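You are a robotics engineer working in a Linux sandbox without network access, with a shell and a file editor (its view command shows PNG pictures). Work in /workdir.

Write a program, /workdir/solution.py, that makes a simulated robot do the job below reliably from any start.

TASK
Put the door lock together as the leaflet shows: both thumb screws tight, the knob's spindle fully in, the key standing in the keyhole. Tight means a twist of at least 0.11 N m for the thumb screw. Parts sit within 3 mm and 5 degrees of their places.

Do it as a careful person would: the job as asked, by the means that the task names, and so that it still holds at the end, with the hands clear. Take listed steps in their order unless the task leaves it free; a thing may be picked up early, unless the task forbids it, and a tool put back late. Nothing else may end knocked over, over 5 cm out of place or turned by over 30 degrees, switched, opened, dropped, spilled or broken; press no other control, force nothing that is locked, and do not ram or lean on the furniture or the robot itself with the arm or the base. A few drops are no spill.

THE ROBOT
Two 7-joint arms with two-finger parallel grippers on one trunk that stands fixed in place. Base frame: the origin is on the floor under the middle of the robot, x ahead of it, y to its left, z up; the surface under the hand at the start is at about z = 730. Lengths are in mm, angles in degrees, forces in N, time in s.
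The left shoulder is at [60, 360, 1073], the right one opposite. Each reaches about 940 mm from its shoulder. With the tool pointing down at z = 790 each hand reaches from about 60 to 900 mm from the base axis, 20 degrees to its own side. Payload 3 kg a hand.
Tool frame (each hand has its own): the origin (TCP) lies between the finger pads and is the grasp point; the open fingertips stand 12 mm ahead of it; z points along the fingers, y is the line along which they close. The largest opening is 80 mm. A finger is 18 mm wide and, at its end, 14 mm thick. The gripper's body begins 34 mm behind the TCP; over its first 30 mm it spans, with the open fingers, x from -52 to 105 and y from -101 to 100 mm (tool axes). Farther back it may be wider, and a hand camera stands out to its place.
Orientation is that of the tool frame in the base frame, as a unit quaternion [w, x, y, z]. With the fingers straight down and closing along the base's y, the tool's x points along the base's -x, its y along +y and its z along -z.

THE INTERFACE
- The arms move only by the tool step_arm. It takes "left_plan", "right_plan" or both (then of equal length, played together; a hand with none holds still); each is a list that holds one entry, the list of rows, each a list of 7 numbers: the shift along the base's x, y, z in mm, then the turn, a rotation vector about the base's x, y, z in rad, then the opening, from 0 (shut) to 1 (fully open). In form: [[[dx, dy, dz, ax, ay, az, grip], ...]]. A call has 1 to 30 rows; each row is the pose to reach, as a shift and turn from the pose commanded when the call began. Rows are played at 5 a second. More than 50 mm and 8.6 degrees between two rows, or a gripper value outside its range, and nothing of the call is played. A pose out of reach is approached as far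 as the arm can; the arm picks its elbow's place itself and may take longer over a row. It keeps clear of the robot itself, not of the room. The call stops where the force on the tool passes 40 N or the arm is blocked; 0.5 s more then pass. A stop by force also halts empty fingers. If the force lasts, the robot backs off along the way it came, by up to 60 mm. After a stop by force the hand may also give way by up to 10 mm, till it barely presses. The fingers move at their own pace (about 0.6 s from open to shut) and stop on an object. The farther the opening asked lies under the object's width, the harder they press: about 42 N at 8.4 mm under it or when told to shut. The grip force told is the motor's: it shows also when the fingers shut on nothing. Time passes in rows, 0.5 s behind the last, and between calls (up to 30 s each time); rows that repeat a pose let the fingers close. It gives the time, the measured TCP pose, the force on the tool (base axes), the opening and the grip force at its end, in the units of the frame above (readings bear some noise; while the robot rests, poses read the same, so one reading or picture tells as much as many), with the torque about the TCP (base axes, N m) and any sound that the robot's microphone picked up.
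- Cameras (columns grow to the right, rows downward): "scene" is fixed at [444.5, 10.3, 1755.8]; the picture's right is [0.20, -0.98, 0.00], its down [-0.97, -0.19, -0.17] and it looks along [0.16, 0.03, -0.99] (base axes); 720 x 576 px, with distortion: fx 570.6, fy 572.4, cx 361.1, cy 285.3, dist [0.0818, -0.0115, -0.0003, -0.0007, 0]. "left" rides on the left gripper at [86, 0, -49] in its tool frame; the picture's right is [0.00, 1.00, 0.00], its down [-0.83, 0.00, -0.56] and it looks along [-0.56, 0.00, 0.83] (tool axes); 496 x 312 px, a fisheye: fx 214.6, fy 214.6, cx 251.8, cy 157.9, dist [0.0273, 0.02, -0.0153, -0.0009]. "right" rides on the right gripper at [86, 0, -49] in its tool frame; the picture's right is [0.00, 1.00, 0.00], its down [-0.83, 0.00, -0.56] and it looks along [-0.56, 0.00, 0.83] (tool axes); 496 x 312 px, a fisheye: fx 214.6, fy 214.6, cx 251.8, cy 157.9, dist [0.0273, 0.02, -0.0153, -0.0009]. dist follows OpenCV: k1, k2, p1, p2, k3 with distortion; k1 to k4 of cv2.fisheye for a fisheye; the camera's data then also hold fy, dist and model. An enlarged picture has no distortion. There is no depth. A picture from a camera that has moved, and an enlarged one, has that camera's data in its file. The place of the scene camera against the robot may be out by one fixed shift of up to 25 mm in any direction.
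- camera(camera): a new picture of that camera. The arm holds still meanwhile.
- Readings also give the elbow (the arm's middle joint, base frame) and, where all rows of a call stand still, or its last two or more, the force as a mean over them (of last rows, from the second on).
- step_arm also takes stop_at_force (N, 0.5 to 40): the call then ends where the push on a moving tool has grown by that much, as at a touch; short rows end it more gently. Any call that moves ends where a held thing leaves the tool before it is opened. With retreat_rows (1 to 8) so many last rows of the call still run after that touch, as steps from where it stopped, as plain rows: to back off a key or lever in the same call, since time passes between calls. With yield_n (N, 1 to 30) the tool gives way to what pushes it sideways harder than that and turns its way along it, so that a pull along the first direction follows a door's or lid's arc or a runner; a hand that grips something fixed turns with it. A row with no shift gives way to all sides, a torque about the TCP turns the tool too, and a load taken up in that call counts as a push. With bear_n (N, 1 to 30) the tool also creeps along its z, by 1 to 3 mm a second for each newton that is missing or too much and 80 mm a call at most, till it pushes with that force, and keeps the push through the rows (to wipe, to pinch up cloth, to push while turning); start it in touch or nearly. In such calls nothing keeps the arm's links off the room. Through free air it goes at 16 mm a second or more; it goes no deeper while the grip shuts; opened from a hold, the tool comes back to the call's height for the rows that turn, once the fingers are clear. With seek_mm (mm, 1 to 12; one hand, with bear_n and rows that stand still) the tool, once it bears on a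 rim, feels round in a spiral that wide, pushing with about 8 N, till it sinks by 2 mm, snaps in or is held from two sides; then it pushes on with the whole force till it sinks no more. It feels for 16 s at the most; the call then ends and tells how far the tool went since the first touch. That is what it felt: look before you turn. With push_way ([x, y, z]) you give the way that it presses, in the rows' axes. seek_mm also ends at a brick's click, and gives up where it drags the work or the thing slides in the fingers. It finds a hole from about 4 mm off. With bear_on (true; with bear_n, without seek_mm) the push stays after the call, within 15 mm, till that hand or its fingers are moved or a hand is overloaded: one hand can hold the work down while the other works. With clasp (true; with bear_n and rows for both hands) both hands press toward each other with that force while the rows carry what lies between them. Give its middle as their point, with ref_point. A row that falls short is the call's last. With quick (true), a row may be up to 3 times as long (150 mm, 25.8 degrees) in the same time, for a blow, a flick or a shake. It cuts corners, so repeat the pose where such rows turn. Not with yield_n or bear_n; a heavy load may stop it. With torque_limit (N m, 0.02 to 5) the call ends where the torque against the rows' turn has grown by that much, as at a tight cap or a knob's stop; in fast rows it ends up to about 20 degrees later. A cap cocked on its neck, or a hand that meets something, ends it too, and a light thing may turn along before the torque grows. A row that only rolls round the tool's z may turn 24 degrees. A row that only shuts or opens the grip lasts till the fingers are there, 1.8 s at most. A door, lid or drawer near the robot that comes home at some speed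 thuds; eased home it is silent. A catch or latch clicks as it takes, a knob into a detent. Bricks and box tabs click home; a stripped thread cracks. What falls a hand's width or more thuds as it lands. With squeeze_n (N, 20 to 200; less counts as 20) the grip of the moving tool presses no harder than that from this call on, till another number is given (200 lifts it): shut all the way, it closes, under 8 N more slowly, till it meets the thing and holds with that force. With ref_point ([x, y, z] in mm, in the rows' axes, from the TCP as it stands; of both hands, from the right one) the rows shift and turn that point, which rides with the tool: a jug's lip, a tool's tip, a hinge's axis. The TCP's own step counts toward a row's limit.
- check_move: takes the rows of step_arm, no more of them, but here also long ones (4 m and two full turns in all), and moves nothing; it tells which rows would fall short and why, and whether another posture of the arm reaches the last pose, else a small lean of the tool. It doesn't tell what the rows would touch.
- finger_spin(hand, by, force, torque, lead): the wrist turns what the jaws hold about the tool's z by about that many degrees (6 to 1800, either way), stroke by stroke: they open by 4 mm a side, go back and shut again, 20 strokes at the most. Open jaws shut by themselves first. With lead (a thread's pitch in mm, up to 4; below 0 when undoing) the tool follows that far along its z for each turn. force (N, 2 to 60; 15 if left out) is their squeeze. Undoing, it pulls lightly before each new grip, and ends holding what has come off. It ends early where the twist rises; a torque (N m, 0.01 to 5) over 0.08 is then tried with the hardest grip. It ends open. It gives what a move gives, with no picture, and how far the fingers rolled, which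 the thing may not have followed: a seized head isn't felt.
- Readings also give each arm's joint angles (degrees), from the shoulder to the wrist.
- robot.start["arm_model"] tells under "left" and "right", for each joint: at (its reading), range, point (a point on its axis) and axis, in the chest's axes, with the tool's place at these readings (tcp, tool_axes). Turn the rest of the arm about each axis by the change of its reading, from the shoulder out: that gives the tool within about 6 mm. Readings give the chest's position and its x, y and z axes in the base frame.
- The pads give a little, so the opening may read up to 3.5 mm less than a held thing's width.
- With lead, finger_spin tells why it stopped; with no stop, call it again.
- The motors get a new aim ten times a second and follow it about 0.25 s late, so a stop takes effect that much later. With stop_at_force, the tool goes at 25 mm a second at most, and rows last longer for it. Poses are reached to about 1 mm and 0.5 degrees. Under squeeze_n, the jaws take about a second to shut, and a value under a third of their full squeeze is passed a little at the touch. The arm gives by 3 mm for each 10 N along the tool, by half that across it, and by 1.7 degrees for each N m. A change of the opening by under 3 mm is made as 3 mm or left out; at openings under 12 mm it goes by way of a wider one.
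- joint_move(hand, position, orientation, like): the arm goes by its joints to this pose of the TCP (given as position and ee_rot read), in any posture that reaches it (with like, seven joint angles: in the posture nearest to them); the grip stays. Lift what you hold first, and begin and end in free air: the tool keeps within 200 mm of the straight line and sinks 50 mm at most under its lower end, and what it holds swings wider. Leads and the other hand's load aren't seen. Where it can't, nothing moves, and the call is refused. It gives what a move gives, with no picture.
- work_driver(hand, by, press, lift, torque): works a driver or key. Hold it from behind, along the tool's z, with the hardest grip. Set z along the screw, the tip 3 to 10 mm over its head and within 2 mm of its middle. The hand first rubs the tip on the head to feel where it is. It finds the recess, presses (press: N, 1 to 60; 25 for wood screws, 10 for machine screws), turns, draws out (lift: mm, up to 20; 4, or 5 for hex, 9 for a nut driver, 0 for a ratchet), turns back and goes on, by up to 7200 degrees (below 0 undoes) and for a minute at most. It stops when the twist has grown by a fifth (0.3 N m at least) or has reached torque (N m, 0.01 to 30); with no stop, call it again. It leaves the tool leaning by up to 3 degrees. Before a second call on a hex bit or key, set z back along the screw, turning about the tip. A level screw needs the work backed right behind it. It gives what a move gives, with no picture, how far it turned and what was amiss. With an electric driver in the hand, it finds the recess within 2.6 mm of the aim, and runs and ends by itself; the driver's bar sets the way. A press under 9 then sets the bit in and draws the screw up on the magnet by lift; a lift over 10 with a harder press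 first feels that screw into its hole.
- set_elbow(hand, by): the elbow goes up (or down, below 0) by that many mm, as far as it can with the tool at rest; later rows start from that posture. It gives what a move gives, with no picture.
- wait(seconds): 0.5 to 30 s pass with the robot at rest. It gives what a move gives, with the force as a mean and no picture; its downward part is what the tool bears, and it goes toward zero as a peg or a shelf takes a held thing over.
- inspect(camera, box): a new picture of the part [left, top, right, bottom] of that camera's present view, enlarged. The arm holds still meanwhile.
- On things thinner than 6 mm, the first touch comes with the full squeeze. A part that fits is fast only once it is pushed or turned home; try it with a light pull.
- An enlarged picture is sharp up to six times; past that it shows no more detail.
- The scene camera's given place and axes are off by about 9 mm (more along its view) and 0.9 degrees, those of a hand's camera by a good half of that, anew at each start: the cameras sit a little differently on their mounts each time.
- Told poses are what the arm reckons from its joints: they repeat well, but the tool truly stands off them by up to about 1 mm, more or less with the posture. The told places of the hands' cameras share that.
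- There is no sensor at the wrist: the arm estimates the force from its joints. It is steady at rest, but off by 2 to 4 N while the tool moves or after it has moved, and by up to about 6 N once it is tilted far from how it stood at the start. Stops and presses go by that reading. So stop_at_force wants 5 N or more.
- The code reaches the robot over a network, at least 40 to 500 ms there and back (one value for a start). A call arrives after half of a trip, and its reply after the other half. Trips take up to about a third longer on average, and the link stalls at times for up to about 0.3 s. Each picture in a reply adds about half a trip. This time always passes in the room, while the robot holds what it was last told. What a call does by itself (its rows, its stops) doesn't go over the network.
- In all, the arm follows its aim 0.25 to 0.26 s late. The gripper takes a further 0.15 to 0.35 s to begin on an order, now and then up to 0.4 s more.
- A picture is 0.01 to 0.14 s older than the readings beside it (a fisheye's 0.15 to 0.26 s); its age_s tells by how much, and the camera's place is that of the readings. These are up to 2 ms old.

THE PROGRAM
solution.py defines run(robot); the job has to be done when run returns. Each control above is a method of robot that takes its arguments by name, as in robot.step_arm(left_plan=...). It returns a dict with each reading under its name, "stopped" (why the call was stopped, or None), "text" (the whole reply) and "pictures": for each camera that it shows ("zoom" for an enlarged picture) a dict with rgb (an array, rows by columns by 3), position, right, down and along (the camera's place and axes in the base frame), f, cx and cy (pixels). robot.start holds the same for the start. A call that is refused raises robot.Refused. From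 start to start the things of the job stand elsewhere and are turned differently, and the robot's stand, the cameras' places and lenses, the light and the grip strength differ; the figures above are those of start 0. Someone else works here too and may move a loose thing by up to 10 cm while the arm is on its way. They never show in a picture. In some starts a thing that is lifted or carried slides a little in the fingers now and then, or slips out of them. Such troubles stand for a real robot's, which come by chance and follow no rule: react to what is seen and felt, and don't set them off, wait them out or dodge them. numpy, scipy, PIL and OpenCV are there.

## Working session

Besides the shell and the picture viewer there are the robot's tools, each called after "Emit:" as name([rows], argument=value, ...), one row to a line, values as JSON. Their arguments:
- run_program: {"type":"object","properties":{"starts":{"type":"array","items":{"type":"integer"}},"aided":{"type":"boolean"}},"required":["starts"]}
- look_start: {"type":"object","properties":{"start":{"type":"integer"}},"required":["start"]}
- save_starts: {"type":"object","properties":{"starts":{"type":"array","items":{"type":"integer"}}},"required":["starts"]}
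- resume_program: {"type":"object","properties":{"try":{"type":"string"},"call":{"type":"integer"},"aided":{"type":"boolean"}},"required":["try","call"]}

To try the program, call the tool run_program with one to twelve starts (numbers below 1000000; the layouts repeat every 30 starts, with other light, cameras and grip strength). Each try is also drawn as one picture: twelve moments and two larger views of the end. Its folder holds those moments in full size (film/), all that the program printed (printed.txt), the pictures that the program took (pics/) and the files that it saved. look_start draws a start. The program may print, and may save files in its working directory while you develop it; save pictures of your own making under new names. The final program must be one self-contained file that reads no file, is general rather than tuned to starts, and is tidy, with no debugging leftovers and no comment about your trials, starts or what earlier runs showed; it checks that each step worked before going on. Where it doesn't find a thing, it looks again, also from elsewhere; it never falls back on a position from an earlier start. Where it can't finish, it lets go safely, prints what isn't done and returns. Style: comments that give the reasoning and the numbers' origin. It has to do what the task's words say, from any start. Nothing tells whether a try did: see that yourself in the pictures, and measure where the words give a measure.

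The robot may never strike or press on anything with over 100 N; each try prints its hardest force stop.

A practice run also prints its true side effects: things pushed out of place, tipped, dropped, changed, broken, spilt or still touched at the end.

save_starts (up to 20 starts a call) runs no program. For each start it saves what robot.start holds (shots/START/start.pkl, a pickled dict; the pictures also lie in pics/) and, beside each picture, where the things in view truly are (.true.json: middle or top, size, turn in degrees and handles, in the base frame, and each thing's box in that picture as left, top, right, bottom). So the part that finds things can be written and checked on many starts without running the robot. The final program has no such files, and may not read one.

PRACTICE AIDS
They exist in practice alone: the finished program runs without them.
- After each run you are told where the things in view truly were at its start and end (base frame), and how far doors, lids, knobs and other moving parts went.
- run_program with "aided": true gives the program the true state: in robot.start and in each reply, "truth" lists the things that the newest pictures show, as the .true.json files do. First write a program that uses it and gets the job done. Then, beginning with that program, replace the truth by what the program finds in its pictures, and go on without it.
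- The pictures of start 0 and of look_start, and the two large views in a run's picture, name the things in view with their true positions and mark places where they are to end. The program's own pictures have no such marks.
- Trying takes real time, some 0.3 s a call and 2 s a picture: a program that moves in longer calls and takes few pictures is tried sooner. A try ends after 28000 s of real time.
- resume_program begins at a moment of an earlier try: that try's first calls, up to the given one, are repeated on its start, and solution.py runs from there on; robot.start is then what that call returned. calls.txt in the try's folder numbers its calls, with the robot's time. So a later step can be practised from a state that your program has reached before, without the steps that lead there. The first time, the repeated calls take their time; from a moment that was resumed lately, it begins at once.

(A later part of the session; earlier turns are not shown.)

```bash
cd /workdir && cat dev/p1_geom.py dev/p2_view.py
```

```text
import copy
import itertools
import math

import cv2
import numpy as np
from scipy.ndimage import distance_transform_edt
from scipy.optimize import least_squares
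from scipy.spatial import ConvexHull
from scipy.spatial.distance import cdist
from scipy.spatial.transform import Rotation

# ----------------------------------------------------------------------------
# Rigid poses: 4 x 4 matrices, lengths in mm, angles in degrees.
# ----------------------------------------------------------------------------


def pose(x=0.0, y=0.0, z=0.0, yaw=0.0, pitch=0.0, roll=0.0):
    T = np.eye(4)
    T[:3, :3] = Rotation.from_euler("ZYX", [yaw, pitch, roll], degrees=True).as_matrix()
    T[:3, 3] = x, y, z
    return T


def nudge(v):
    """The pose of a shift v[:3] and a rotation vector v[3:]."""
    T = np.eye(4)
    T[:3, :3] = cv2.Rodrigues(np.radians(np.asarray(v[3:], float)))[0]
    T[:3, 3] = v[:3]
    return T


def twist(T):
    """The inverse of nudge."""
    return np.r_[T[:3, 3], Rotation.from_matrix(T[:3, :3]).as_rotvec(degrees=True)]


def inv(T):
    out = np.eye(4)
    out[:3, :3] = T[:3, :3].T
    out[:3, 3] = -T[:3, :3].T @ T[:3, 3]
    return out


def apply(T, points):
    return np.asarray(points, float) @ T[:3, :3].T + T[:3, 3]


def norm(v):
    return float(np.linalg.norm(v))


def wrap(angle, period=360.0):
    return (angle + period / 2) % period - period / 2


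def yaw_of(T):
    return math.degrees(math.atan2(T[1, 0] - T[0, 1], T[0, 0] + T[1, 1]))


def gap(A, B, points):
    """How far the points of a thing move at most between poses A and B."""
    return float(np.linalg.norm(apply(A, points) - apply(B, points), axis=1).max())


def tilt_of(T):
    return math.degrees(math.acos(min(1.0, max(-1.0, T[2, 2]))))


# ----------------------------------------------------------------------------
# Solids with flat faces. A solid is a list of faces, a face a list of loops.
# ----------------------------------------------------------------------------


def circle(r, x=0.0, y=0.0, n=20):
    a = np.arange(n) * 2 * np.pi / n
    return np.c_[x + r * np.cos(a), y + r * np.sin(a)]


def rect(x0, x1, y0, y1):
    return np.array([[x0, y0], [x1, y0], [x1, y1], [x0, y1]], float)


def walls(rings):
    return [[np.array([a[i - 1], a[i], b[i], b[i - 1]])] for a, b in zip(rings, rings[1:]) for i in range(len(a))]


def loft(levels, holes=()):
    """The solid through (outline, z) levels from below; holes are given the same way."""
    faces, bottom, top = [], [], []
    for k, stack in enumerate([levels, *holes]):
        rings = [np.c_[np.asarray(line, float), np.full(len(line), z)] for line, z in stack]
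        counterclockwise = cv2.contourArea(np.float32(rings[0][:, :2]), True) > 0
        if counterclockwise != (k == 0):
            rings = [ring[::-1] for ring in rings]
        faces += walls(rings)
        bottom.append(rings[0][::-1])
        top.append(rings[-1])
    return faces + [bottom, top]


def prism(outline, z0, z1, *holes):
    return loft([(outline, z0), (outline, z1)], [[(h, z0), (h, z1)] for h in holes])


def box(x0, x1, y0, y1, z0, z1):
    return prism(rect(x0, x1, y0, y1), z0, z1)


def lathe(profile, x=0.0, y=0.0, bore=0.0, n=20):
    """The solid of revolution of (radius, z) points, with a bore of that radius."""
    hole = [[(circle(bore, x, y, n), profile[i][1]) for i in (0, -1)]] if bore else []
    return loft([(circle(r, x, y, n), z) for r, z in profile], hole)


def wire(path, r):
    """A round wire along a path that is nowhere upright."""
    path = np.array(path, float)
    rings = []
    for point, run in zip(path, np.gradient(path, axis=0)):
        side = np.cross(run, [0, 0, 1])
        rings.append(point + circle(r, n=12) @ [side / norm(side), np.cross(run, side) / norm(run) / norm(side)])
    return walls(rings) + [[rings[0][::-1]], [rings[-1]]]


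def placed(T, solid):
    return [[apply(T, loop) for loop in face] for face in solid]


class Shape:
    """Solids joined into one thing, sorted by their look: brass, grey (iron, steel, paper) or wood."""

    def __init__(self, brass=(), grey=(), wood=()):
        self.faces, sides, owner, normals, edges, pairs = [], [], [], [], [], []
        for look, solid in [(k, solid) for k, group in enumerate((brass, grey, wood)) for solid in group]:
            unpaired = {}
            for face in solid:
                number = len(normals)
                self.faces.append((face, look))
                area = np.cross(face[0], np.roll(face[0], -1, 0)).sum(0)
                normals.append(area / (norm(area) + 1e-12))
                for loop in face:
                    for a, b in zip(loop, np.roll(loop, -1, 0)):
                        sides.append((a, b))
                        owner.append(number)
                        other = unpaired.pop((b.tobytes(), a.tobytes()), None)
                        if other is None:
                            unpaired[a.tobytes(), b.tobytes()] = number
                        else:
                            edges.append((a, b))
                            pairs.append((other, number))
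        self.sides, self.owner = np.array(sides), np.array(owner)
        self.normals, self.edges, self.pairs = np.array(normals), np.array(edges), np.array(pairs)
        first = np.unique(self.owner, return_index=True)[1]
        self.offsets = (self.sides[first, 0] * self.normals).sum(1)
        # Facets of round faces meet at 30 degrees or less and draw no line.
        self.sharp = (self.normals[self.pairs[:, 0]] * self.normals[self.pairs[:, 1]]).sum(1) < 0.82
        self.points = np.unique(self.sides[:, 0].round(2), axis=0)
        self.middle = (self.points.min(0) + self.points.max(0)) / 2
        self.radius = float(np.linalg.norm(self.points - self.middle, axis=1).max())

    def relief(self, T, cell, border=8):
        """This shape at T from above: the first cell's number, and each cell's height and look (-1: none)."""
        ends = apply(T, self.points)[:, :2]
        first = np.floor((ends.min(0) - border) / cell).astype(int)
        size = np.ceil((ends.max(0) + border) / cell).astype(int) - first + 1
        heights, looks = np.full(size[::-1], -1e3, np.float32), np.full(size[::-1], -1, np.int8)
        for (face, look), normal in zip(self.faces, self.normals @ T[:3, :3].T):
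            if normal[2] > 0.02:
                loops = [apply(T, loop) for loop in face]
                cells = [loop[:, :2] / cell - first for loop in loops]
                low, high = np.floor(cells[0].min(0)).astype(int), np.ceil(cells[0].max(0)).astype(int) + 1
                mask = np.zeros((high - low)[::-1], np.uint8)
                cv2.fillPoly(mask, [np.int32(np.rint((c - low) * 16)) for c in cells], 1, shift=4)
                x, y = ((np.arange(low[k], high[k]) + first[k]) * cell for k in (0, 1))
                z = (normal @ loops[0][0] - normal[0] * x - normal[1] * y[:, None]) / normal[2]
                z = np.clip(z, loops[0][:, 2].min(), loops[0][:, 2].max())
                window = np.s_[low[1]:high[1], low[0]:high[0]]
                above = (mask > 0) & (z > heights[window])
                heights[window][above], looks[window][above] = z[above], look
        return first, heights, looks

    def facing(self, eye):
        return self.normals @ eye > self.offsets

    def hides(self, eye, points):
        """Which of the points lie behind this shape, seen from eye (all in its own frame)."""
        hidden = np.zeros(len(points), bool)
        keep = self.facing(eye)[self.owner]
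        if not len(points) or not keep.any():
            return hidden
        faces, first = np.unique(self.owner[keep], return_index=True)
        rays = points - eye
        # Crossing counts in a picture plane that is square to the line of sight.
        along = (self.middle - eye) / norm(self.middle - eye)
        right = np.cross(along, [0.36, 0.48, 0.8])
        axes = np.array([right, np.cross(along, right), along]).T
        ends, seen = (self.sides[keep] - eye) @ axes, rays @ axes
        ends = np.float32(ends[..., :2] / np.maximum(ends[..., 2:], 1.0))
        near = np.flatnonzero(seen[:, 2] > 1.0)
        uv = np.float32(seen[near, :2] / seen[near, 2:])
        inside = ((uv > ends.min((0, 1))) & (uv < ends.max((0, 1)))).all(1)
        near, uv = near[inside], uv[inside]
        if not len(near):
            return hidden
        (u0, v0), (u1, v1), u, v = ends[:, 0].T, ends[:, 1].T, uv[:, :1], uv[:, 1:]
        crosses = ((v0 > v) != (v1 > v)) & (((u1 - u0) * (v - v0) > (u - u0) * (v1 - v0)) == (v1 > v0))
        covered = np.logical_xor.reduceat(crosses, first, axis=1)
        behind = points[near] @ self.normals[faces].T < self.offsets[faces] - 0.15
        hidden[near] = (covered & behind).any(1)
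        return hidden

    def outline(self, eye, step):
        """Edge numbers and places along them, every step mm on the lines that eye would see."""
        front = self.facing(eye)[self.pairs]
        drawn = np.flatnonzero((front[:, 0] != front[:, 1]) | (self.sharp & front.any(1)))
        run = self.edges[drawn, 1] - self.edges[drawn, 0]
        sight = self.edges[drawn].mean(1) - eye
        length = np.linalg.norm(np.cross(run, sight), axis=1) / np.linalg.norm(sight, axis=1)
        total = np.cumsum(length)
        marks = np.arange(step / 2, total[-1], step)
        k = np.searchsorted(total, marks)
        return drawn[k], np.clip(1 - (total[k] - marks) / length[k], 0.02, 0.98)

    def at(self, edge, t):
        """Points and directions for what outline gave."""
        run = self.edges[edge, 1] - self.edges[edge, 0]
        return self.edges[edge, 0] + run * t[:, None], run / np.linalg.norm(run, axis=1, keepdims=True)
# ----------------------------------------------------------------------------
# Seeing. The parts are shiny and mirror the table, so their colour says
# little; they are found and measured by laying their edges on the pictures'.
# ----------------------------------------------------------------------------

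# The hand camera in the tool frame, from the robot's data sheet.
MOUNT = np.eye(4)
MOUNT[:3, :3] = Rotation.from_matrix([[0, -0.8268, -0.5625], [1, 0, 0], [0, -0.5625, 0.8268]]).as_matrix()
MOUNT[:3, 3] = 86, 0, -48.7
BINS = 8  # edge directions that are told apart when searching


def edge_maps(tone, level):
    """Per edge direction, how much each pixel looks like such an edge (0 to 1); level is a half-sure slope."""
    gx, gy = (cv2.Sobel(tone, cv2.CV_32F, *order, scale=1 / 8) for order in ((1, 0), (0, 1)))
    add = np.ones((1, 3), np.float32)
    xx, yy, xy = (cv2.transform(product, add) for product in (gx * gx, gy * gy, gx * gy))
    angles = np.arange(BINS) * 2 * np.pi / BINS
    scale = 1 / (xx + yy + level ** 2)
    c, s = (xx - yy) * scale, 2 * xy * scale
    return np.array([np.maximum(math.cos(a) * c + math.sin(a) * s, 0) for a in angles])


def tolerant(maps, radius):
    """Edge maps that forgive a miss by radius pixels, but still like a hit best."""
    disc = cv2.getStructuringElement(cv2.MORPH_ELLIPSE, (2 * radius + 1,) * 2)
    return np.array([cv2.blur(cv2.dilate(m, disc), (radius | 1,) * 2) for m in maps])


def hues(tone):
    """Red over blue and red over green, which do not change with the brightness."""
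    logs = np.log(np.maximum(np.exp(tone) - 17, 1))
    return logs[..., :1] - logs[..., :0:-1]


def direction_bin(normal):
    return np.rint(np.arctan2(normal[..., 1], normal[..., 0]) * BINS / np.pi).astype(int) % BINS


class View:
    """An enlarged (pinhole) picture of a hand camera."""

    def __init__(self, picture, arm):
        self.rgb, self.f, self.arm = picture["rgb"], picture["f"], arm
        self.centre = np.array([picture["cx"], picture["cy"]], float)
        self.told = np.eye(4)
        axes = np.array([picture["right"], picture["down"], picture["along"]], float).T
        self.told[:3, :3] = Rotation.from_matrix(axes).as_matrix()
        self.told[:3, 3] = picture["position"]
        self.tool = self.told @ inv(MOUNT)
        self.blockers = []  # (shape, pose) of the fingers and of what they held
        # Logarithms make an edge on black iron count like one on bright brass.
        self.tone = cv2.GaussianBlur(np.log(np.float32(self.rgb) + 25), (0, 0), 0.7)
        self.maps = {}

    @property
    def camera(self):
        return self.told @ self.arm.mounting

    def pixels(self, points):
        """Where points of the camera's frame show."""
        return self.f * points[..., :2] / np.maximum(points[..., 2:], 1.0) + self.centre

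    def shows(self, uv, margin=4):
        return ((uv > margin) & (uv < np.array(self.rgb.shape[1::-1]) - 1 - margin)).all(-1)

    def lines(self, T, points, directions):
        """Camera coordinates, pixels and picture normals of edge points of a thing at T."""
        seen = inv(self.camera) @ T
        local = apply(seen, points)
        uv = self.pixels(local)
        run = self.pixels(local + 0.1 * directions @ seen[:3, :3].T) - uv
        run /= np.linalg.norm(run, axis=1, keepdims=True) + 1e-9
        return local, uv, np.c_[-run[:, 1], run[:, 0]]

    def samples(self, shape, T, others=(), spacing=4.0):
        """Points and directions, some pixels apart, on those edges of shape at T that show here."""
        camera = self.camera
        middle = apply(inv(camera) @ T, shape.middle)
        step = spacing * max(middle[2], 40.0) / self.f
        points, directions = shape.at(*shape.outline((inv(T) @ camera)[:3, 3], step))
        world = apply(T, points)
        local = apply(inv(camera), world)
        keep = np.flatnonzero(self.shows(self.pixels(local)) & (local[:, 2] > 10))
        for other, where in [(shape, T), *others, *self.blockers]:
            if other is not shape or where is T:
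                back = inv(where)
                keep = keep[~other.hides(apply(back, camera[:3, 3]), apply(back, world[keep]))]
        return points[keep], directions[keep]

    def nearest_edges(self, uv, normal, reach):
        """The picture's edge next to each sample: its offset in pixels, and how sure it is."""
        offsets = np.arange(-reach - 2, reach + 3, dtype=np.float32)
        run = np.c_[normal[:, 1], -normal[:, 0]]
        profile = 0
        for side in (-1.5, 0, 1.5):
            grid = np.float32((uv + side * run)[:, None] + offsets[None, :, None] * normal[:, None])
            profile = profile + cv2.remap(self.tone, grid, None, cv2.INTER_LINEAR,
                                          borderMode=cv2.BORDER_REPLICATE) / 3
        slope = np.linalg.norm(profile[:, 2:] - profile[:, :-2], axis=2) / 2
        left, mid, right = slope[:, :-2], slope[:, 1:-1], slope[:, 2:]
        offsets = offsets[2:-2] + 0.5 * (left - right) / np.minimum(left - 2 * mid + right, -1e-6)
        # Grain and wood figure stay under about 0.03 per pixel; real edges saturate the weight.
        sure = np.where((mid >= left) & (mid > right), mid ** 2 / (mid ** 2 + 0.04 ** 2), 0)
        best = np.argmax(sure * np.sqrt(mid) / (1 + (offsets / (0.5 * reach)) ** 2), axis=1)
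        rows = np.arange(len(uv))
        return np.clip(offsets[rows, best], -reach, reach), sure[rows, best]

    def response(self, radius):
        """Tolerant edge maps at half size; radius is in pixels of the full picture."""
        radius = min((1, 2, 3, 5, 8), key=lambda step: abs(step - radius / 2))
        if not self.maps:
            self.maps[0] = np.uint8(255 * edge_maps(self.tone, 0.06)).reshape(BINS, 248, 2, 248, 2).max((2, 4))
        if radius not in self.maps:
            self.maps[radius] = tolerant(self.maps[0], radius)
        return self.maps[radius]


class Fit:
    """A measured pose. support is the share of the expected edges that the pictures show."""

    def __init__(self, T, support, information, count):
        self.T, self.support, self.information, self.count = T, float(support), information, count


def refine(shape, T, views, spread, frame, start=np.zeros(6), others=(), reaches=(1.6, 1.0, 0.6, 0.45)):
    """Least squares on the edges. The pose is T moved by a twist in frame, whose standard
    deviations beforehand are spread; each round looks for edges within its reach (mm)."""
    local, v = inv(frame) @ T, np.array(start, float)
    prior = np.diag(1 / np.square(spread))
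    samples = [view.samples(shape, frame @ nudge(v) @ local, others) for view in views]
    used = [(view, s) for view, s in zip(views, samples) if len(s[0]) >= 12]
    count = sum(len(s[0]) for _, s in used)
    information, support = np.zeros((6, 6)), 0.0
    for reach in reaches:
        T = frame @ nudge(v) @ local
        information, pull, support = np.zeros((6, 6)), np.zeros(6), 0.0
        for view, (points, directions) in used:
            seen, uv, normal = view.lines(T, points, directions)
            pixel = seen[:, 2] / view.f  # mm per pixel
            span = int(np.clip(round(reach / pixel.mean()), 2, 24))
            offset, sure = view.nearest_edges(uv, normal, span)
            across = np.c_[normal, -(normal * seen[:, :2]).sum(1) / seen[:, 2]]
            across = across @ (inv(view.camera) @ frame)[:3, :3]
            J = np.c_[across, np.radians(np.cross(apply(inv(frame) @ T, points) - v[:3], across))]
            # However many samples a picture gives, the shapes are good to about 0.05 mm only.
            variance = (0.05 ** 2 + (0.1 * pixel.mean()) ** 2) * max(len(points), 100)
            weight = sure / (1 + (offset / max(0.7, 0.3 * span)) ** 2) ** 2 / variance
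            information += J.T @ (J * weight[:, None])
            pull += J.T @ (weight * offset * pixel)
            support += (sure * np.exp(-(offset / np.maximum(0.4 / pixel, 1.0)) ** 2)).sum() / count
        v += np.linalg.solve(information + prior, pull - prior @ v)
    return Fit(frame @ nudge(v) @ local, support, information, count)


def likely_twists(shape, T, views, spread, frame, others, count):
    """The twists within two spreads that lay the edges best, by a random search that narrows down."""
    local = inv(frame) @ T
    tables = []
    for view in views:
        points, directions = view.samples(shape, T, others, 6.0)
        if len(points) >= 8:
            pick = np.unique(np.linspace(0, len(points) - 1, max(60, 240 // len(views))).astype(int))
            seen, _, normal = view.lines(T, points[pick], directions[pick])
            tables.append((view, np.float32(apply(local, points[pick])), direction_bin(normal), seen[:, 2].mean()))
    if not tables:
        return [np.zeros(6)]
    rng = np.random.default_rng(1)
    twists = np.r_[np.zeros((1, 6)), rng.uniform(-2, 2, (1500, 6)) * spread]
    arm = np.r_[np.ones(3), np.full(3, np.radians(np.linalg.norm(apply(local, shape.points), axis=1).max()))]
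    slack = max(0.3 * (spread * arm).max(), 0.6)
    for scatter in (0.35, 0.2, 0.1, 0):
        turns = Rotation.from_rotvec(twists[:, 3:], degrees=True).as_matrix()
        score = 0
        for view, points, bins, depth in tables:
            seen = inv(view.camera) @ frame
            moved = np.float32(seen[:3, :3] @ turns) @ points.T + np.float32(apply(seen, twists[:, :3]))[..., None]
            uv = moved[:, :2] * np.float32(view.f / 2) / np.maximum(moved[:, 2:], 1) + np.float32(view.centre / 2)[:, None]
            uv = np.clip(uv, 0, 247).astype(np.int32)
            score = score + view.response(slack * view.f / depth)[bins, uv[:, 1], uv[:, 0]].sum(1, dtype=float)
        twists = twists[np.argsort(-score * (1 - 0.004 * np.square(twists / spread).sum(1)))[:40]]
        if scatter:
            twists = np.r_[twists, np.repeat(twists, 14, 0) + rng.normal(0, scatter, (560, 6)) * spread]
            slack = max(0.6 * slack, 0.5)
    chosen = []
    for v in twists:
        if all(np.abs((v - other) * arm).max() > 1.5 for other in chosen):
            chosen.append(v)
    return chosen[:count]


def measure(shape, T, views, spread, others=(), frame=None, tries=2):
    """The pose near T that the views support best. spread tells how far off T may be
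    (mm along and degrees about the axes of frame: level, through the thing's middle, if left out)."""
    frame = pose(*apply(T, shape.middle)) if frame is None else frame
    spread = np.array(spread, float)
    starts = likely_twists(shape, T, views, spread, frame, others, tries)
    return max((refine(shape, T, views, spread, frame, v, others) for v in starts), key=lambda fit: fit.support)


def best_yaw(shape, T, views, others=(), period=360):
    """A round thing's edges fit at any yaw, so all of them are tried for the rest of it."""
    spread = np.array([0.3, 0.3, 0.3, 0.3, 0.3, 4])
    return max((refine(shape, T @ pose(yaw=yaw), views, spread, T, others=others) for yaw in range(0, period, 10)),
               key=lambda fit: fit.support)


class Chart:
    """Views from above, laid over each other at any height, to search an area for a shape."""

    CELL = 2  # mm

    def __init__(self, views, table, area):
        self.views, self.table, self.levels = views, table, {}
        self.origin = np.array([area[0], area[2]], float)
        self.size = np.array([area[1] - area[0], area[3] - area[2]], int) // self.CELL
        self.allowed = np.ones(self.size[::-1], bool)

    def rectified(self, view, height):
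        """(first cell, tone at 1 mm a pixel, mask) of the level plane at that height."""
        camera = view.camera
        corners = (np.array([[0, 0], [495, 0], [0, 495], [495, 495]]) - view.centre) / view.f
        rays = np.c_[corners, np.ones(4)] @ camera[:3, :3].T
        ground = camera[:2, 3] + rays[:, :2] * (camera[2, 3] - self.table - height) / np.maximum(-rays[:, 2:], 0.1)
        first, last = (np.clip((ends - self.origin) // self.CELL, 0, self.size).astype(int)
                       for ends in (ground.min(0), ground.max(0)))
        if (last - first).min() < 4:
            return None
        seen = inv(camera) @ pose(*(self.origin + first * self.CELL), self.table + height)
        H = np.array([[view.f, 0, view.centre[0]], [0, view.f, view.centre[1]], [0, 0, 1]]) @ seen[:3, [0, 1, 3]]
        size, flags = tuple((last - first) * self.CELL), cv2.INTER_LINEAR | cv2.WARP_INVERSE_MAP
        mask = np.pad(np.ones((488, 488), np.float32), 4)
        for shape, where in view.blockers:
            outline = view.pixels(apply(inv(camera) @ where, shape.points))
            cv2.fillConvexPoly(mask, cv2.convexHull(np.int32(np.clip(outline, -5000, 5000))), 0)
        mask = cv2.warpPerspective(cv2.erode(mask, np.ones((5, 5))), H, size, flags=flags)
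        return first, cv2.warpPerspective(view.tone, H, size, flags=flags, borderMode=cv2.BORDER_REPLICATE), mask

    def level(self, height, slack=1):
        """Maps of that height, averaged over the views so that only what lies there agrees:
        edges by direction, then how much each cell looks like brass, like grey and like wood."""
        if (height, slack) not in self.levels:
            total = np.zeros((BINS + 3, *self.size[::-1]), np.float32)
            seen = np.zeros(self.size[::-1], np.float32)
            for view in self.views:
                found = self.rectified(view, height)
                if found:
                    (i, j), tone, mask = found
                    # Against the table's wood, brass is richer in red over blue and grey things are poorer.
                    warm, red = np.moveaxis(hues(tone) - view.arm.wood, -1, 0)
                    brass, grey = np.clip(warm / 0.15 - 0.4, 0, 1), np.clip(-warm / 0.2 - 0.6, 0, 1)
                    looks = np.array([brass, grey, (1 - brass - grey) * (red < 0.12)])
                    maps = np.r_[tolerant(edge_maps(tone, 0.1), slack), looks][:, ::self.CELL, ::self.CELL]
                    mask = mask[::self.CELL, ::self.CELL]
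                    total[:, j:j + mask.shape[0], i:i + mask.shape[1]] += maps * mask
                    seen[j:j + mask.shape[0], i:i + mask.shape[1]] += mask
            total /= np.maximum(seen, 0.5)
            # A place with edges of every direction speaks less for any one of them.
            total[:BINS] = np.maximum(total[:BINS] - 0.3 * np.roll(total[:BINS], BINS // 2, 0), 0)
            self.levels[height, slack] = np.int8(127 * total)
        return self.levels[height, slack]

    @staticmethod
    def template(shape, lying):
        """Points, and for each its edge's direction or its look, of shape as seen from above:
        on its edges, on its faces, and just outside it (where its look should end)."""
        def some(rows, count):
            rows = rows[rows[:, 2] < 90]
            return rows[np.linspace(0, len(rows) - 1, count).astype(int)]

        eye = apply(inv(lying), [0.3, 0.2, 3000])
        points, directions = shape.at(*shape.outline(eye, 1.0))
        edges = np.c_[apply(lying, points), directions @ lying[:3, :3].T][~shape.hides(eye, points)]
        first, heights, looks = shape.relief(lying, 1.0)
        distance, nearest = distance_transform_edt(looks < 0, return_indices=True)
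        y, x = np.indices(looks.shape)
        cells = np.stack([x + first[0], y + first[1], heights[tuple(nearest)], looks[tuple(nearest)]], -1)
        order = np.random.default_rng(1).permutation
        faces = np.vstack([order(cells[looks == k])[:200] for k in np.unique(looks[looks >= 0])])
        return some(edges, 72), some(faces, 36), some(order(cells[(distance > 3.5) & (distance < 7)]), 36)

    def candidates(self, shape, rest, count, slack=1, turns=(0, 360)):
        """(score, pose) of the places where shape, lying as rest says, matches best."""
        lying = pose(*-apply(rest, shape.middle)[:2]) @ rest
        edges, faces, around = self.template(shape, lying)
        wooden = faces[0, 3] == 2  # wood on wood: there is no change of look around it
        points = np.r_[edges[:, :3], faces[:, :3], around[:0 if wooden else None, :3]]
        levels = [self.level(2 + 4 * int(z // 4), slack) for z in np.maximum(points[:, 2], 0)]
        looks = BINS + np.r_[faces[:, 3], around[:, 3]].astype(int)
        w, h = self.size
        best, yaws = np.zeros((h, w), np.int16), np.zeros((h, w), np.float32)
        step = math.degrees((1.5 + slack) / np.linalg.norm(points[:, :2], axis=1).max())
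        for yaw in np.arange(*turns, min(step, 10)):
            cells = np.rint(apply(pose(yaw=yaw), points)[:, :2] / self.CELL).astype(int).tolist()
            kinds = np.r_[direction_bin(apply(pose(yaw=yaw + 90), edges[:, 3:])), looks]
            total = np.zeros((h, w), np.int16)
            for n, (maps, k, (i, j)) in enumerate(zip(levels, kinds, cells)):
                shifted = maps[k, max(0, j):h + j, max(0, i):w + i]
                total[max(0, -j):h - j, max(0, -i):w - i] += shifted if n < len(edges) + len(faces) else -shifted
            yaws[total > best] = yaw
            np.maximum(best, total, out=best)
        best *= self.allowed
        found = []
        for _ in range(count):
            j, i = np.unravel_index(best.argmax(), best.shape)
            x, y = self.origin + self.CELL * np.array([i, j])
            found.append((best[j, i] / 127 / (len(edges) + len(faces)), pose(x, y, self.table, yaws[j, i]) @ lying))
            cv2.circle(best, (int(i), int(j)), 4 + int(shape.radius / 12), 0, -1)
        return found
```

```bash
cd /workdir && cat dev/p3_models.py dev/p4_arm.py
```

```text
# ----------------------------------------------------------------------------
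# The lock's parts, as measured in close pictures (to about 0.1 mm). Each has
# its origin on its underside and its axes along the case's when it is in place.
# ----------------------------------------------------------------------------

FLOOR, RIM = 2.7, 20.5  # top of the case's floor and of its walls
PIVOT, SPRING_PIN, HUB, KEYHOLE = (-18, -13), (12, 12), (-36.05, 15.05), (8, -33)
BOSSES = (60.1, 10.55), (-60.1, -37.05)
GUIDE_PINS = (-8, 16.6), (-15, 34.5), (-15, 47.7), (-33.5, 31.6), (-58.7, 41.1)


def stadium(r, x, y0, y1):
    a = np.linspace(0, np.pi, 9)
    return np.r_[np.c_[x + r * np.cos(a), y1 + r * np.sin(a)], np.c_[x - r * np.cos(a), y0 - r * np.sin(a)]]


def keyhole(x, y):
    a = np.linspace(-2.55, 2.55, 13)
    return np.r_[np.c_[x - 3.8 * np.sin(a), y + 3.8 * np.cos(a)], [(x - 2.1, y - 13.2), (x + 2.1, y - 13.2)]]


CASE = Shape(grey=[
    prism([(76, -55), (76, -27.7), (73.2, -27.7), (73.2, -52.2), (-73.2, -52.2), (-73.2, 52.2), (73.2, 52.2),
           (73.2, 45.8), (76, 45.8), (76, 55), (-76, 55), (-76, -55)], 0, RIM),
    box(73.2, 76, 1.7, 22.4, 0, RIM), box(-74, 76, -53, 53, 0, FLOOR),
    *(lathe([(5.5, FLOOR), (5.5, 20.35)], *at, bore=2.5) for at in BOSSES),
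    *(lathe([(2.6, FLOOR), (2.6, 21.25), (1.6, 24.25)], *at, n=14) for at in (PIVOT, SPRING_PIN)),
    *(lathe([(2, FLOOR), (2, 10.8), (1, 13.8)], *at, n=14) for at in GUIDE_PINS),
    lathe([(11.8, FLOOR), (11.8, 6.15)], *HUB, bore=9.55, n=24),
    lathe([(5.35, FLOOR), (5.35, 5.75)], *KEYHOLE, bore=3.7)])

DEAD_BOLT = Shape(
    brass=[box(22.2, 60, -13.7, 13.7, 0, 14.8), box(38, 44.1, -18, -13.7, 0, 11.9)],
    grey=[prism(rect(-58, 22.2, -10, 10), 0, 2.85, rect(-49.4, -32, -3.3, 3.3)),
          lathe([(2.4, 2.85), (2.4, 11.55), (1.4, 14.55)], n=14)])

LEVER = Shape(brass=[prism(
    [(-6.9, 5.9), (30.3, 10.9), (60, 10.9), (60, -10.9), (36, -10.9), (24, -4.9), (12.2, -7.4), (-6.9, -4.9)],
    0, 2.85, circle(3.2, n=16),
    [(42.5, -3.35), (50.5, -3.35), (50.5, -6.6), (55.25, -6.6), (55.25, 6.6), (50.5, 6.6), (50.5, 3.35), (42.5, 3.35)])])

LATCH_BOLT = Shape(
    brass=[placed(pose(roll=90), prism([(0, 0), (36.2, 0), (36.2, 2.3), (25.1, 14.4), (0, 14.4)], -11, 11)),
           box(14.9, 19.8, -14.9, -11, 0, 11.5)],
    grey=[prism([(-108, 10.9), (-108, -6.7), (-101.3, -6.7), (-101.3, 3.3), (0, 3.3), (0, 10.9)], 0, 8.6)])

FOLLOWER = Shape(brass=[
    prism(circle(8.9, n=24), 0, 16.7, rect(-4.67, 4.67, -4.67, 4.67)),
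    placed(pose(yaw=23.2), prism(np.r_[stadium(2.5, 0, 0, 18.3)[:9], [(-2.5, 7.9), (2.5, 7.9)]], 4.25, 10))])

SPRING = Shape(grey=[
    wire([(5.1 * math.cos(a), 5.1 * math.sin(a), 1.7 + 0.393 * a) for a in np.linspace(0, 10 * math.pi, 66)], 1.1),
    wire([(-1.9, -5.3, 2.05), (-24.05, 0.7, 2.05)], 0.87), wire([(5.6, 3.03, 3.1), (37.8, 16.14, 3.1)], 0.87)])

COVER = Shape(
    brass=[prism(rect(-73, 73, -51.9, 51.9), 3, 3.05, rect(-72.25, 72.25, -51.15, 51.15)),
           lathe([(16.1, 3), (16.1, 3.7), (13, 5.27), (12.6, 5.3), (12.6, 11.4), (11.6, 13.8)], *HUB, bore=6.4, n=24),
           prism(stadium(7.5, 8, -43, -32.1), 3, 3.25, keyhole(*KEYHOLE))],
    grey=[prism(rect(-75.8, 75.8, -54.8, 54.8), 0, 3, *(circle(3.25, *at, 14) for at in (PIVOT, SPRING_PIN)),
                *(circle(3, *at, 14) for at in BOSSES))])

SCREW = Shape(brass=[lathe([(1.5, 0), (2.25, 1), (2.25, 9)], n=14), lathe([(5.6, 9), (8.05, 11), (8.05, 18.55), (7.07, 20)])])

SPINDLE = Shape(grey=[box(-3.8, 3.8, -3.8, 3.8, 0, 27.8)])
KNOB = Shape(
    brass=[lathe([(11, 27.9), (11, 30.9), (8.9, 32.9), (8.9, 41.9), (18.3, 46.4), (22.7, 53.4), (23, 58.5),
                  (21, 64.8), (15, 70.4), (7, 73), (2, 73.6)], n=24)],
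    grey=[box(-3.8, 3.8, -3.8, 3.8, 0, 27.9)])

KEY = Shape(grey=[
    lathe([(2.3, 0), (2.97, 0.7), (2.97, 41.4), (4.7, 43.4), (2.97, 45.45), (2.97, 50.5)], n=14),
    box(-1.36, 1.36, -11.95, -2.5, 5.5, 15.25),
    placed(pose(z=62.3, pitch=90), prism(circle(13.25), -2, 2, circle(8.2)))])

# What else stands on the table.
LEVER_HOLDER = Shape(wood=[box(-85, 85, -45, 45, 0, 8), *(box(x - 4, x + 4, -33, 30, 8, 20) for x in (-55, 0, 55))])
COVER_HOLDER = Shape(wood=[box(-60, 60, -40, 40, 0, 6), *(box(x - 4, x + 4, -35, 35, 6, 18) for x in (-45, 45))])
SCREW_HOLDER = Shape(wood=[prism(rect(-100, 100, -30, 30), 0, 36, circle(6.5, 75), keyhole(15, 0))])
# Kept free about the case: the palm swings 105 mm around each screw that it turns.
WORKPLACE = Shape(grey=[lathe([(112, 0), (112, 9)], *at) for at in (*BOSSES, (0, 0))])
SOMETHING = Shape(grey=[lathe([(45, 0), (45, 25)])])  # felt, but not seen
LEAFLET = Shape(grey=[placed(pose(roll=90), prism([(0, 0), (193, 0), (96, 265)], -210, 210))])


# ----------------------------------------------------------------------------
# The arms.
# ----------------------------------------------------------------------------

DOWN = pose(pitch=180)  # fingers down, the camera on the robot's side
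OPEN, TIP = 80.0, 12.0  # the widest opening; how far the fingertips stand ahead of the TCP
# The finger at +y as its own camera sees it, from the pad's face: pad, tip and shank.
FINGER = [loft([(rect(-8.85, 8.85, 0, 9.5), -5.05), (rect(-7.9, 7.9, 0, 9.75), 10.95)]),
          loft([(rect(-8.85, 8.85, 9.5, 14.45), -5.05), (rect(-7.9, 7.9, 9.75, 14.65), 10.95)]),
          loft([(rect(-10.8, 10.8, 17.2, 25.1), -22.1), (rect(-8.35, 8.35, 7.05, 15.85), -5.05)])]
# What a finger hides, with a millimetre to spare.
FINGER_SHADE = Shape(grey=[loft([(rect(-12, 12, 10, 27), -40), (rect(-12, 12, 10, 27), -22),
                                 (rect(-10, 10, 4, 17), -6.2)]), box(-9.7, 9.7, -0.3, 15.5, -6.2, 11.8)])
PALM_SOLID = box(-15, 15, -100, 100, -45, -34.1)
PALM = Shape(grey=[PALM_SOLID])


def cloud(spacing, *levels):
    """Points throughout the solid through these (x0, x1, y0, y1, z) levels."""
    points = []
    for a, b in zip(levels, levels[1:]):
        for x0, x1, y0, y1, z in np.linspace(a, b, int(abs(a[4] - b[4]) / spacing / 2) + 2):
            x, y = np.meshgrid(*(np.linspace(lo, hi, int((hi - lo) / spacing) + 2) for lo, hi in ((x0, x1), (y0, y1))))
            points.append(np.c_[x.ravel(), y.ravel(), np.full(x.size, z)])
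    return np.vstack(points)


# For keeping clear of things: a finger, and the palm, plug, camera and wrist behind it.
FINGER_POINTS = cloud(2.4, (-9, 9, 0, 14.6, TIP), (-9, 9, 0, 15.9, -5), (-11, 11, 12, 26, -22))
HAND_POINTS = np.vstack([cloud(9, (-16, 16, -104, 104, -34), (-32, 32, -104, 104, -70), (-32, 32, -104, 104, -100)),
                         cloud(9, (-54, -30, -22, 22, -42), (-54, -30, -22, 22, -88)),
                         cloud(9, (73, 116, -18, 18, -47), (30, 116, -18, 18, -88)),
                         cloud(18, (-50, 50, -50, 50, -100), (-70, 70, -70, 70, -170), (-70, 70, -70, 70, -260))])


class Trouble(Exception):
    """A step did not go as planned."""


def hand_at(point, heading, lean=0.0):
    """Fingers down at that point, turned to heading; a lean about the closing line lifts the camera's side."""
    return pose(*point, heading, 180 + lean)


def raised(T, by):
    return pose(z=by) @ T


def finger_poses(width):
    return pose(y=width / 2), pose(yaw=180) @ pose(y=width / 2)


def finger_points(width):
    return np.vstack([apply(T, FINGER_POINTS) for T in finger_poses(width)])


def lean_and_heading(T):
    """A tool's orientation as a turn about the vertical followed by the shortest tilt (a rotation vector)."""
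    axis = np.cross([0, 0, -1], T[:3, 2])
    tilt = axis / (norm(axis) + 1e-12) * (180 - tilt_of(T))
    return tilt, yaw_of(nudge(np.r_[0, 0, 0, -tilt]) @ T @ DOWN)


class Arm:
    def __init__(self, robot, name):
        self.robot, self.name, self.side = robot, name, 1 if name == "left" else -1
        self.lens = robot.start["pictures"][name]
        model = robot.start["arm_model"][name]
        self.shoulder = np.add(robot.start["chest position"], model["point"][0])
        self.roll_middle = -self.side * abs(np.mean(model["range"][6]))
        self.mounting = np.eye(4)  # the camera's true place against the told one
        self.wood = None  # the table's hues in this camera
        self.bias = np.zeros(3)  # from the told TCP to the one that the pictures tell, which is steadier
        self.opening = OPEN  # as asked; width is what the fingers read
        self.load, self.hold = None, None  # the thing in the fingers, and its pose in the tool frame
        self.gripped = 0.0  # the width at which they took it
        self.read(robot.start)

    def read(self, reply):
        w, x, y, z = reply[self.name + "_ee_rot"]
        self.T = pose(*(reply[self.name + "_position"] + self.bias))
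        self.T[:3, :3] = Rotation.from_quat([x, y, z, w]).as_matrix()
        self.width = reply[self.name + "_grip_width"]
        self.force = np.array(reply[self.name + "_contact_force"], float)
        self.reply = reply
        if self.load:
            self.load.T = self.T @ self.hold

    def call(self, control, **arguments):
        try:
            self.read(getattr(self.robot, control)(**arguments))
        except self.robot.Refused as refusal:
            raise Trouble(f"the robot refused a move ({refusal})") from None

    def grab(self, thing, hold):
        self.load, self.hold, self.gripped = thing, hold, self.width

    def holds(self):
        """Empty fingers go on to shut."""
        return self.load is not None and self.width > max(0.15, self.gripped - 6)

    def roll(self, T):
        """How far from the middle of its range the last joint stands for that pose."""
        azimuth = math.degrees(math.atan2(*(T[:3, 3] - self.shoulder)[1::-1]))
        return wrap(lean_and_heading(T)[1] - azimuth - self.roll_middle), azimuth

    def spare(self, T):
        """By how many mm or degrees the pose is within reach. By the arm's model, the wrist lies
        207 mm behind the TCP and 88 mm beside the tool's axis, at most 719 mm from the shoulder."""
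        offset = T[:3, 3] - 207 * T[:3, 2] - self.shoulder
        along = offset @ T[:3, 2]
        return min(719 - math.hypot(norm(offset - along * T[:3, 2]) - 88, along), 156 - abs(self.roll(T)[0]))

    def within_reach(self, T):
        """T, drawn toward the shoulder by up to 60 mm if it lies too far out."""
        inward = (self.shoulder - T[:3, 3])[:2]
        options = (pose(*by * inward / norm(inward)) @ T for by in range(0, 61, 2))
        return next((option for option in options if self.spare(option) > 0), T)

    def outline(self):
        """Points of the hand and of its load, in the tool frame."""
        points = [HAND_POINTS, finger_points(self.width)[::3], finger_points(max(self.width, self.opening))[::3]]
        return np.vstack(points + ([apply(self.hold, self.load.kind.skin)] if self.load else []))

    def between(self, A, B, step=45.0):
        """Poses from A (left out) to B, at most step mm apart, turning the way that the last joint can."""
        (tilt_a, heading), (tilt_b, _) = lean_and_heading(A), lean_and_heading(B)
        turn = sum(self.roll(B)) - sum(self.roll(A))
        # A row may turn 8.6 degrees for its 50 mm; the first and last rows are halves, to ease in and out.
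        length = max(norm(B[:3, 3] - A[:3, 3]), 5.6 * (abs(turn) + norm(tilt_b - tilt_a)))
        count = max(1, math.ceil(length / step))
        shares = np.r_[np.arange(0.5, count) / count, 1] if count > 1 else [1]
        return [nudge(np.r_[A[:3, 3] + s * (B[:3, 3] - A[:3, 3]), tilt_a + s * (tilt_b - tilt_a)])
                @ hand_at((0, 0, 0), heading + s * turn) for s in shares]

    def play(self, poses, **options):
        """Runs through the poses; tells why it stopped early, if it did."""
        origin, poses = self.T, list(poses)
        while poses:
            rows = []
            while poses and len(rows) < 30 and not (rows and norm(rows[-1][3:6]) > 2.8):
                last = poses.pop(0)
                turn = Rotation.from_matrix(last[:3, :3] @ origin[:3, :3].T).as_rotvec()
                rows.append([float(v) for v in (*(last[:3, 3] - origin[:3, 3]), *turn, self.opening / OPEN)])
            self.call("step_arm", **{self.name + "_plan": [rows]}, **options)
            if self.reply["stopped"]:
                return self.reply["stopped"]
            origin = last
        return None

    def go(self, *goals, step=45.0, **options):
        """Straight from goal to goal, with a row of rest at each, so that no corner is cut."""
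        poses, start = [], self.T
        for goal in goals:
            if gap(start, goal, FINGER_POINTS[::50]) > 0.3:
                poses += self.between(start, goal, step) + [goal]
                start = goal
        return self.play(poses, **options)

    def reach(self, *goals, step=45.0):
        """As go, where nothing should be in the way."""
        stopped = self.go(*goals, step=step)
        if stopped or gap(self.T, goals[-1], FINGER_POINTS) > 4:
            raise Trouble(f"the {self.name} hand did not get where it was sent ({stopped})")

    def open_to(self, width):
        self.opening = min(width, OPEN)
        self.play([self.T] * 2)

    def window(self, middle, half):
        """An enlarged picture, given by its middle and half its width on the plane 1 ahead of the camera."""
        along = np.linspace(-0.8, 0.8, 5)
        sides = np.array([np.c_[np.full(5, end), along][:, ::order] for end in (-1, 1) for order in (1, -1)])
        rays = middle + half * sides
        radius = np.linalg.norm(rays, axis=2, keepdims=True) + 1e-9
        angle, lens = np.arctan(radius), self.lens
        bent = angle * (1 + sum(k * angle ** (2 * n + 2) for n, k in enumerate(lens["dist"])))
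        uv = np.clip(rays / radius * bent * [lens["f"], lens["fy"]] + [lens["cx"], lens["cy"]], 0, lens["rgb"].shape[1::-1])
        # The fisheye bends the square's sides; the box to ask for is the one that lies inside them.
        box = [uv[0, :, 0].max(), uv[1, :, 1].max(), uv[2, :, 0].min(), uv[3, :, 1].min()]
        view = View(self.robot.inspect(camera=self.name, box=[int(round(v)) for v in box])["pictures"]["zoom"], self)
        self.bias += 0.3 * (view.tool[:3, 3] - self.T[:3, 3])
        self.T = view.tool
        view.blockers = [(PALM, self.T), *((FINGER_SHADE, self.T @ T) for T in finger_poses(self.width))]
        if self.load:
            self.load.T = self.T @ self.hold
        return view

    def look(self, points, widest=0.46):
        """Enlarged pictures of these points of the room: as many as it takes to keep them fine.
        Under a half width of 0.19 a picture gets no sharper."""
        local = apply(inv(self.T @ MOUNT @ self.mounting), points)
        rays = np.clip(local[:, :2] / np.maximum(local[:, 2:], 10), (-1.5, -0.85), (1.5, 0.85))
        low, size = rays.min(0) - 0.03, np.ptp(rays, axis=0) + 0.06
        counts = np.ceil(size / (2 * widest))
        tiles, shares = np.unique((rays - low) // (size / counts), axis=0, return_counts=True)
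        return [self.window(np.clip(low + (tile + 0.5) * size / counts, (-1.2, -0.7), (1.2, 0.7)), max(*size / counts / 2, 0.19))
                for tile in tiles[shares > 0.04 * len(rays)]]

    def own_view(self, view):
        """The view with the tool frame for its room."""
        own = copy.copy(view)
        own.told, own.blockers = MOUNT, [(shape, inv(view.tool) @ T) for shape, T in view.blockers]
        return own
```

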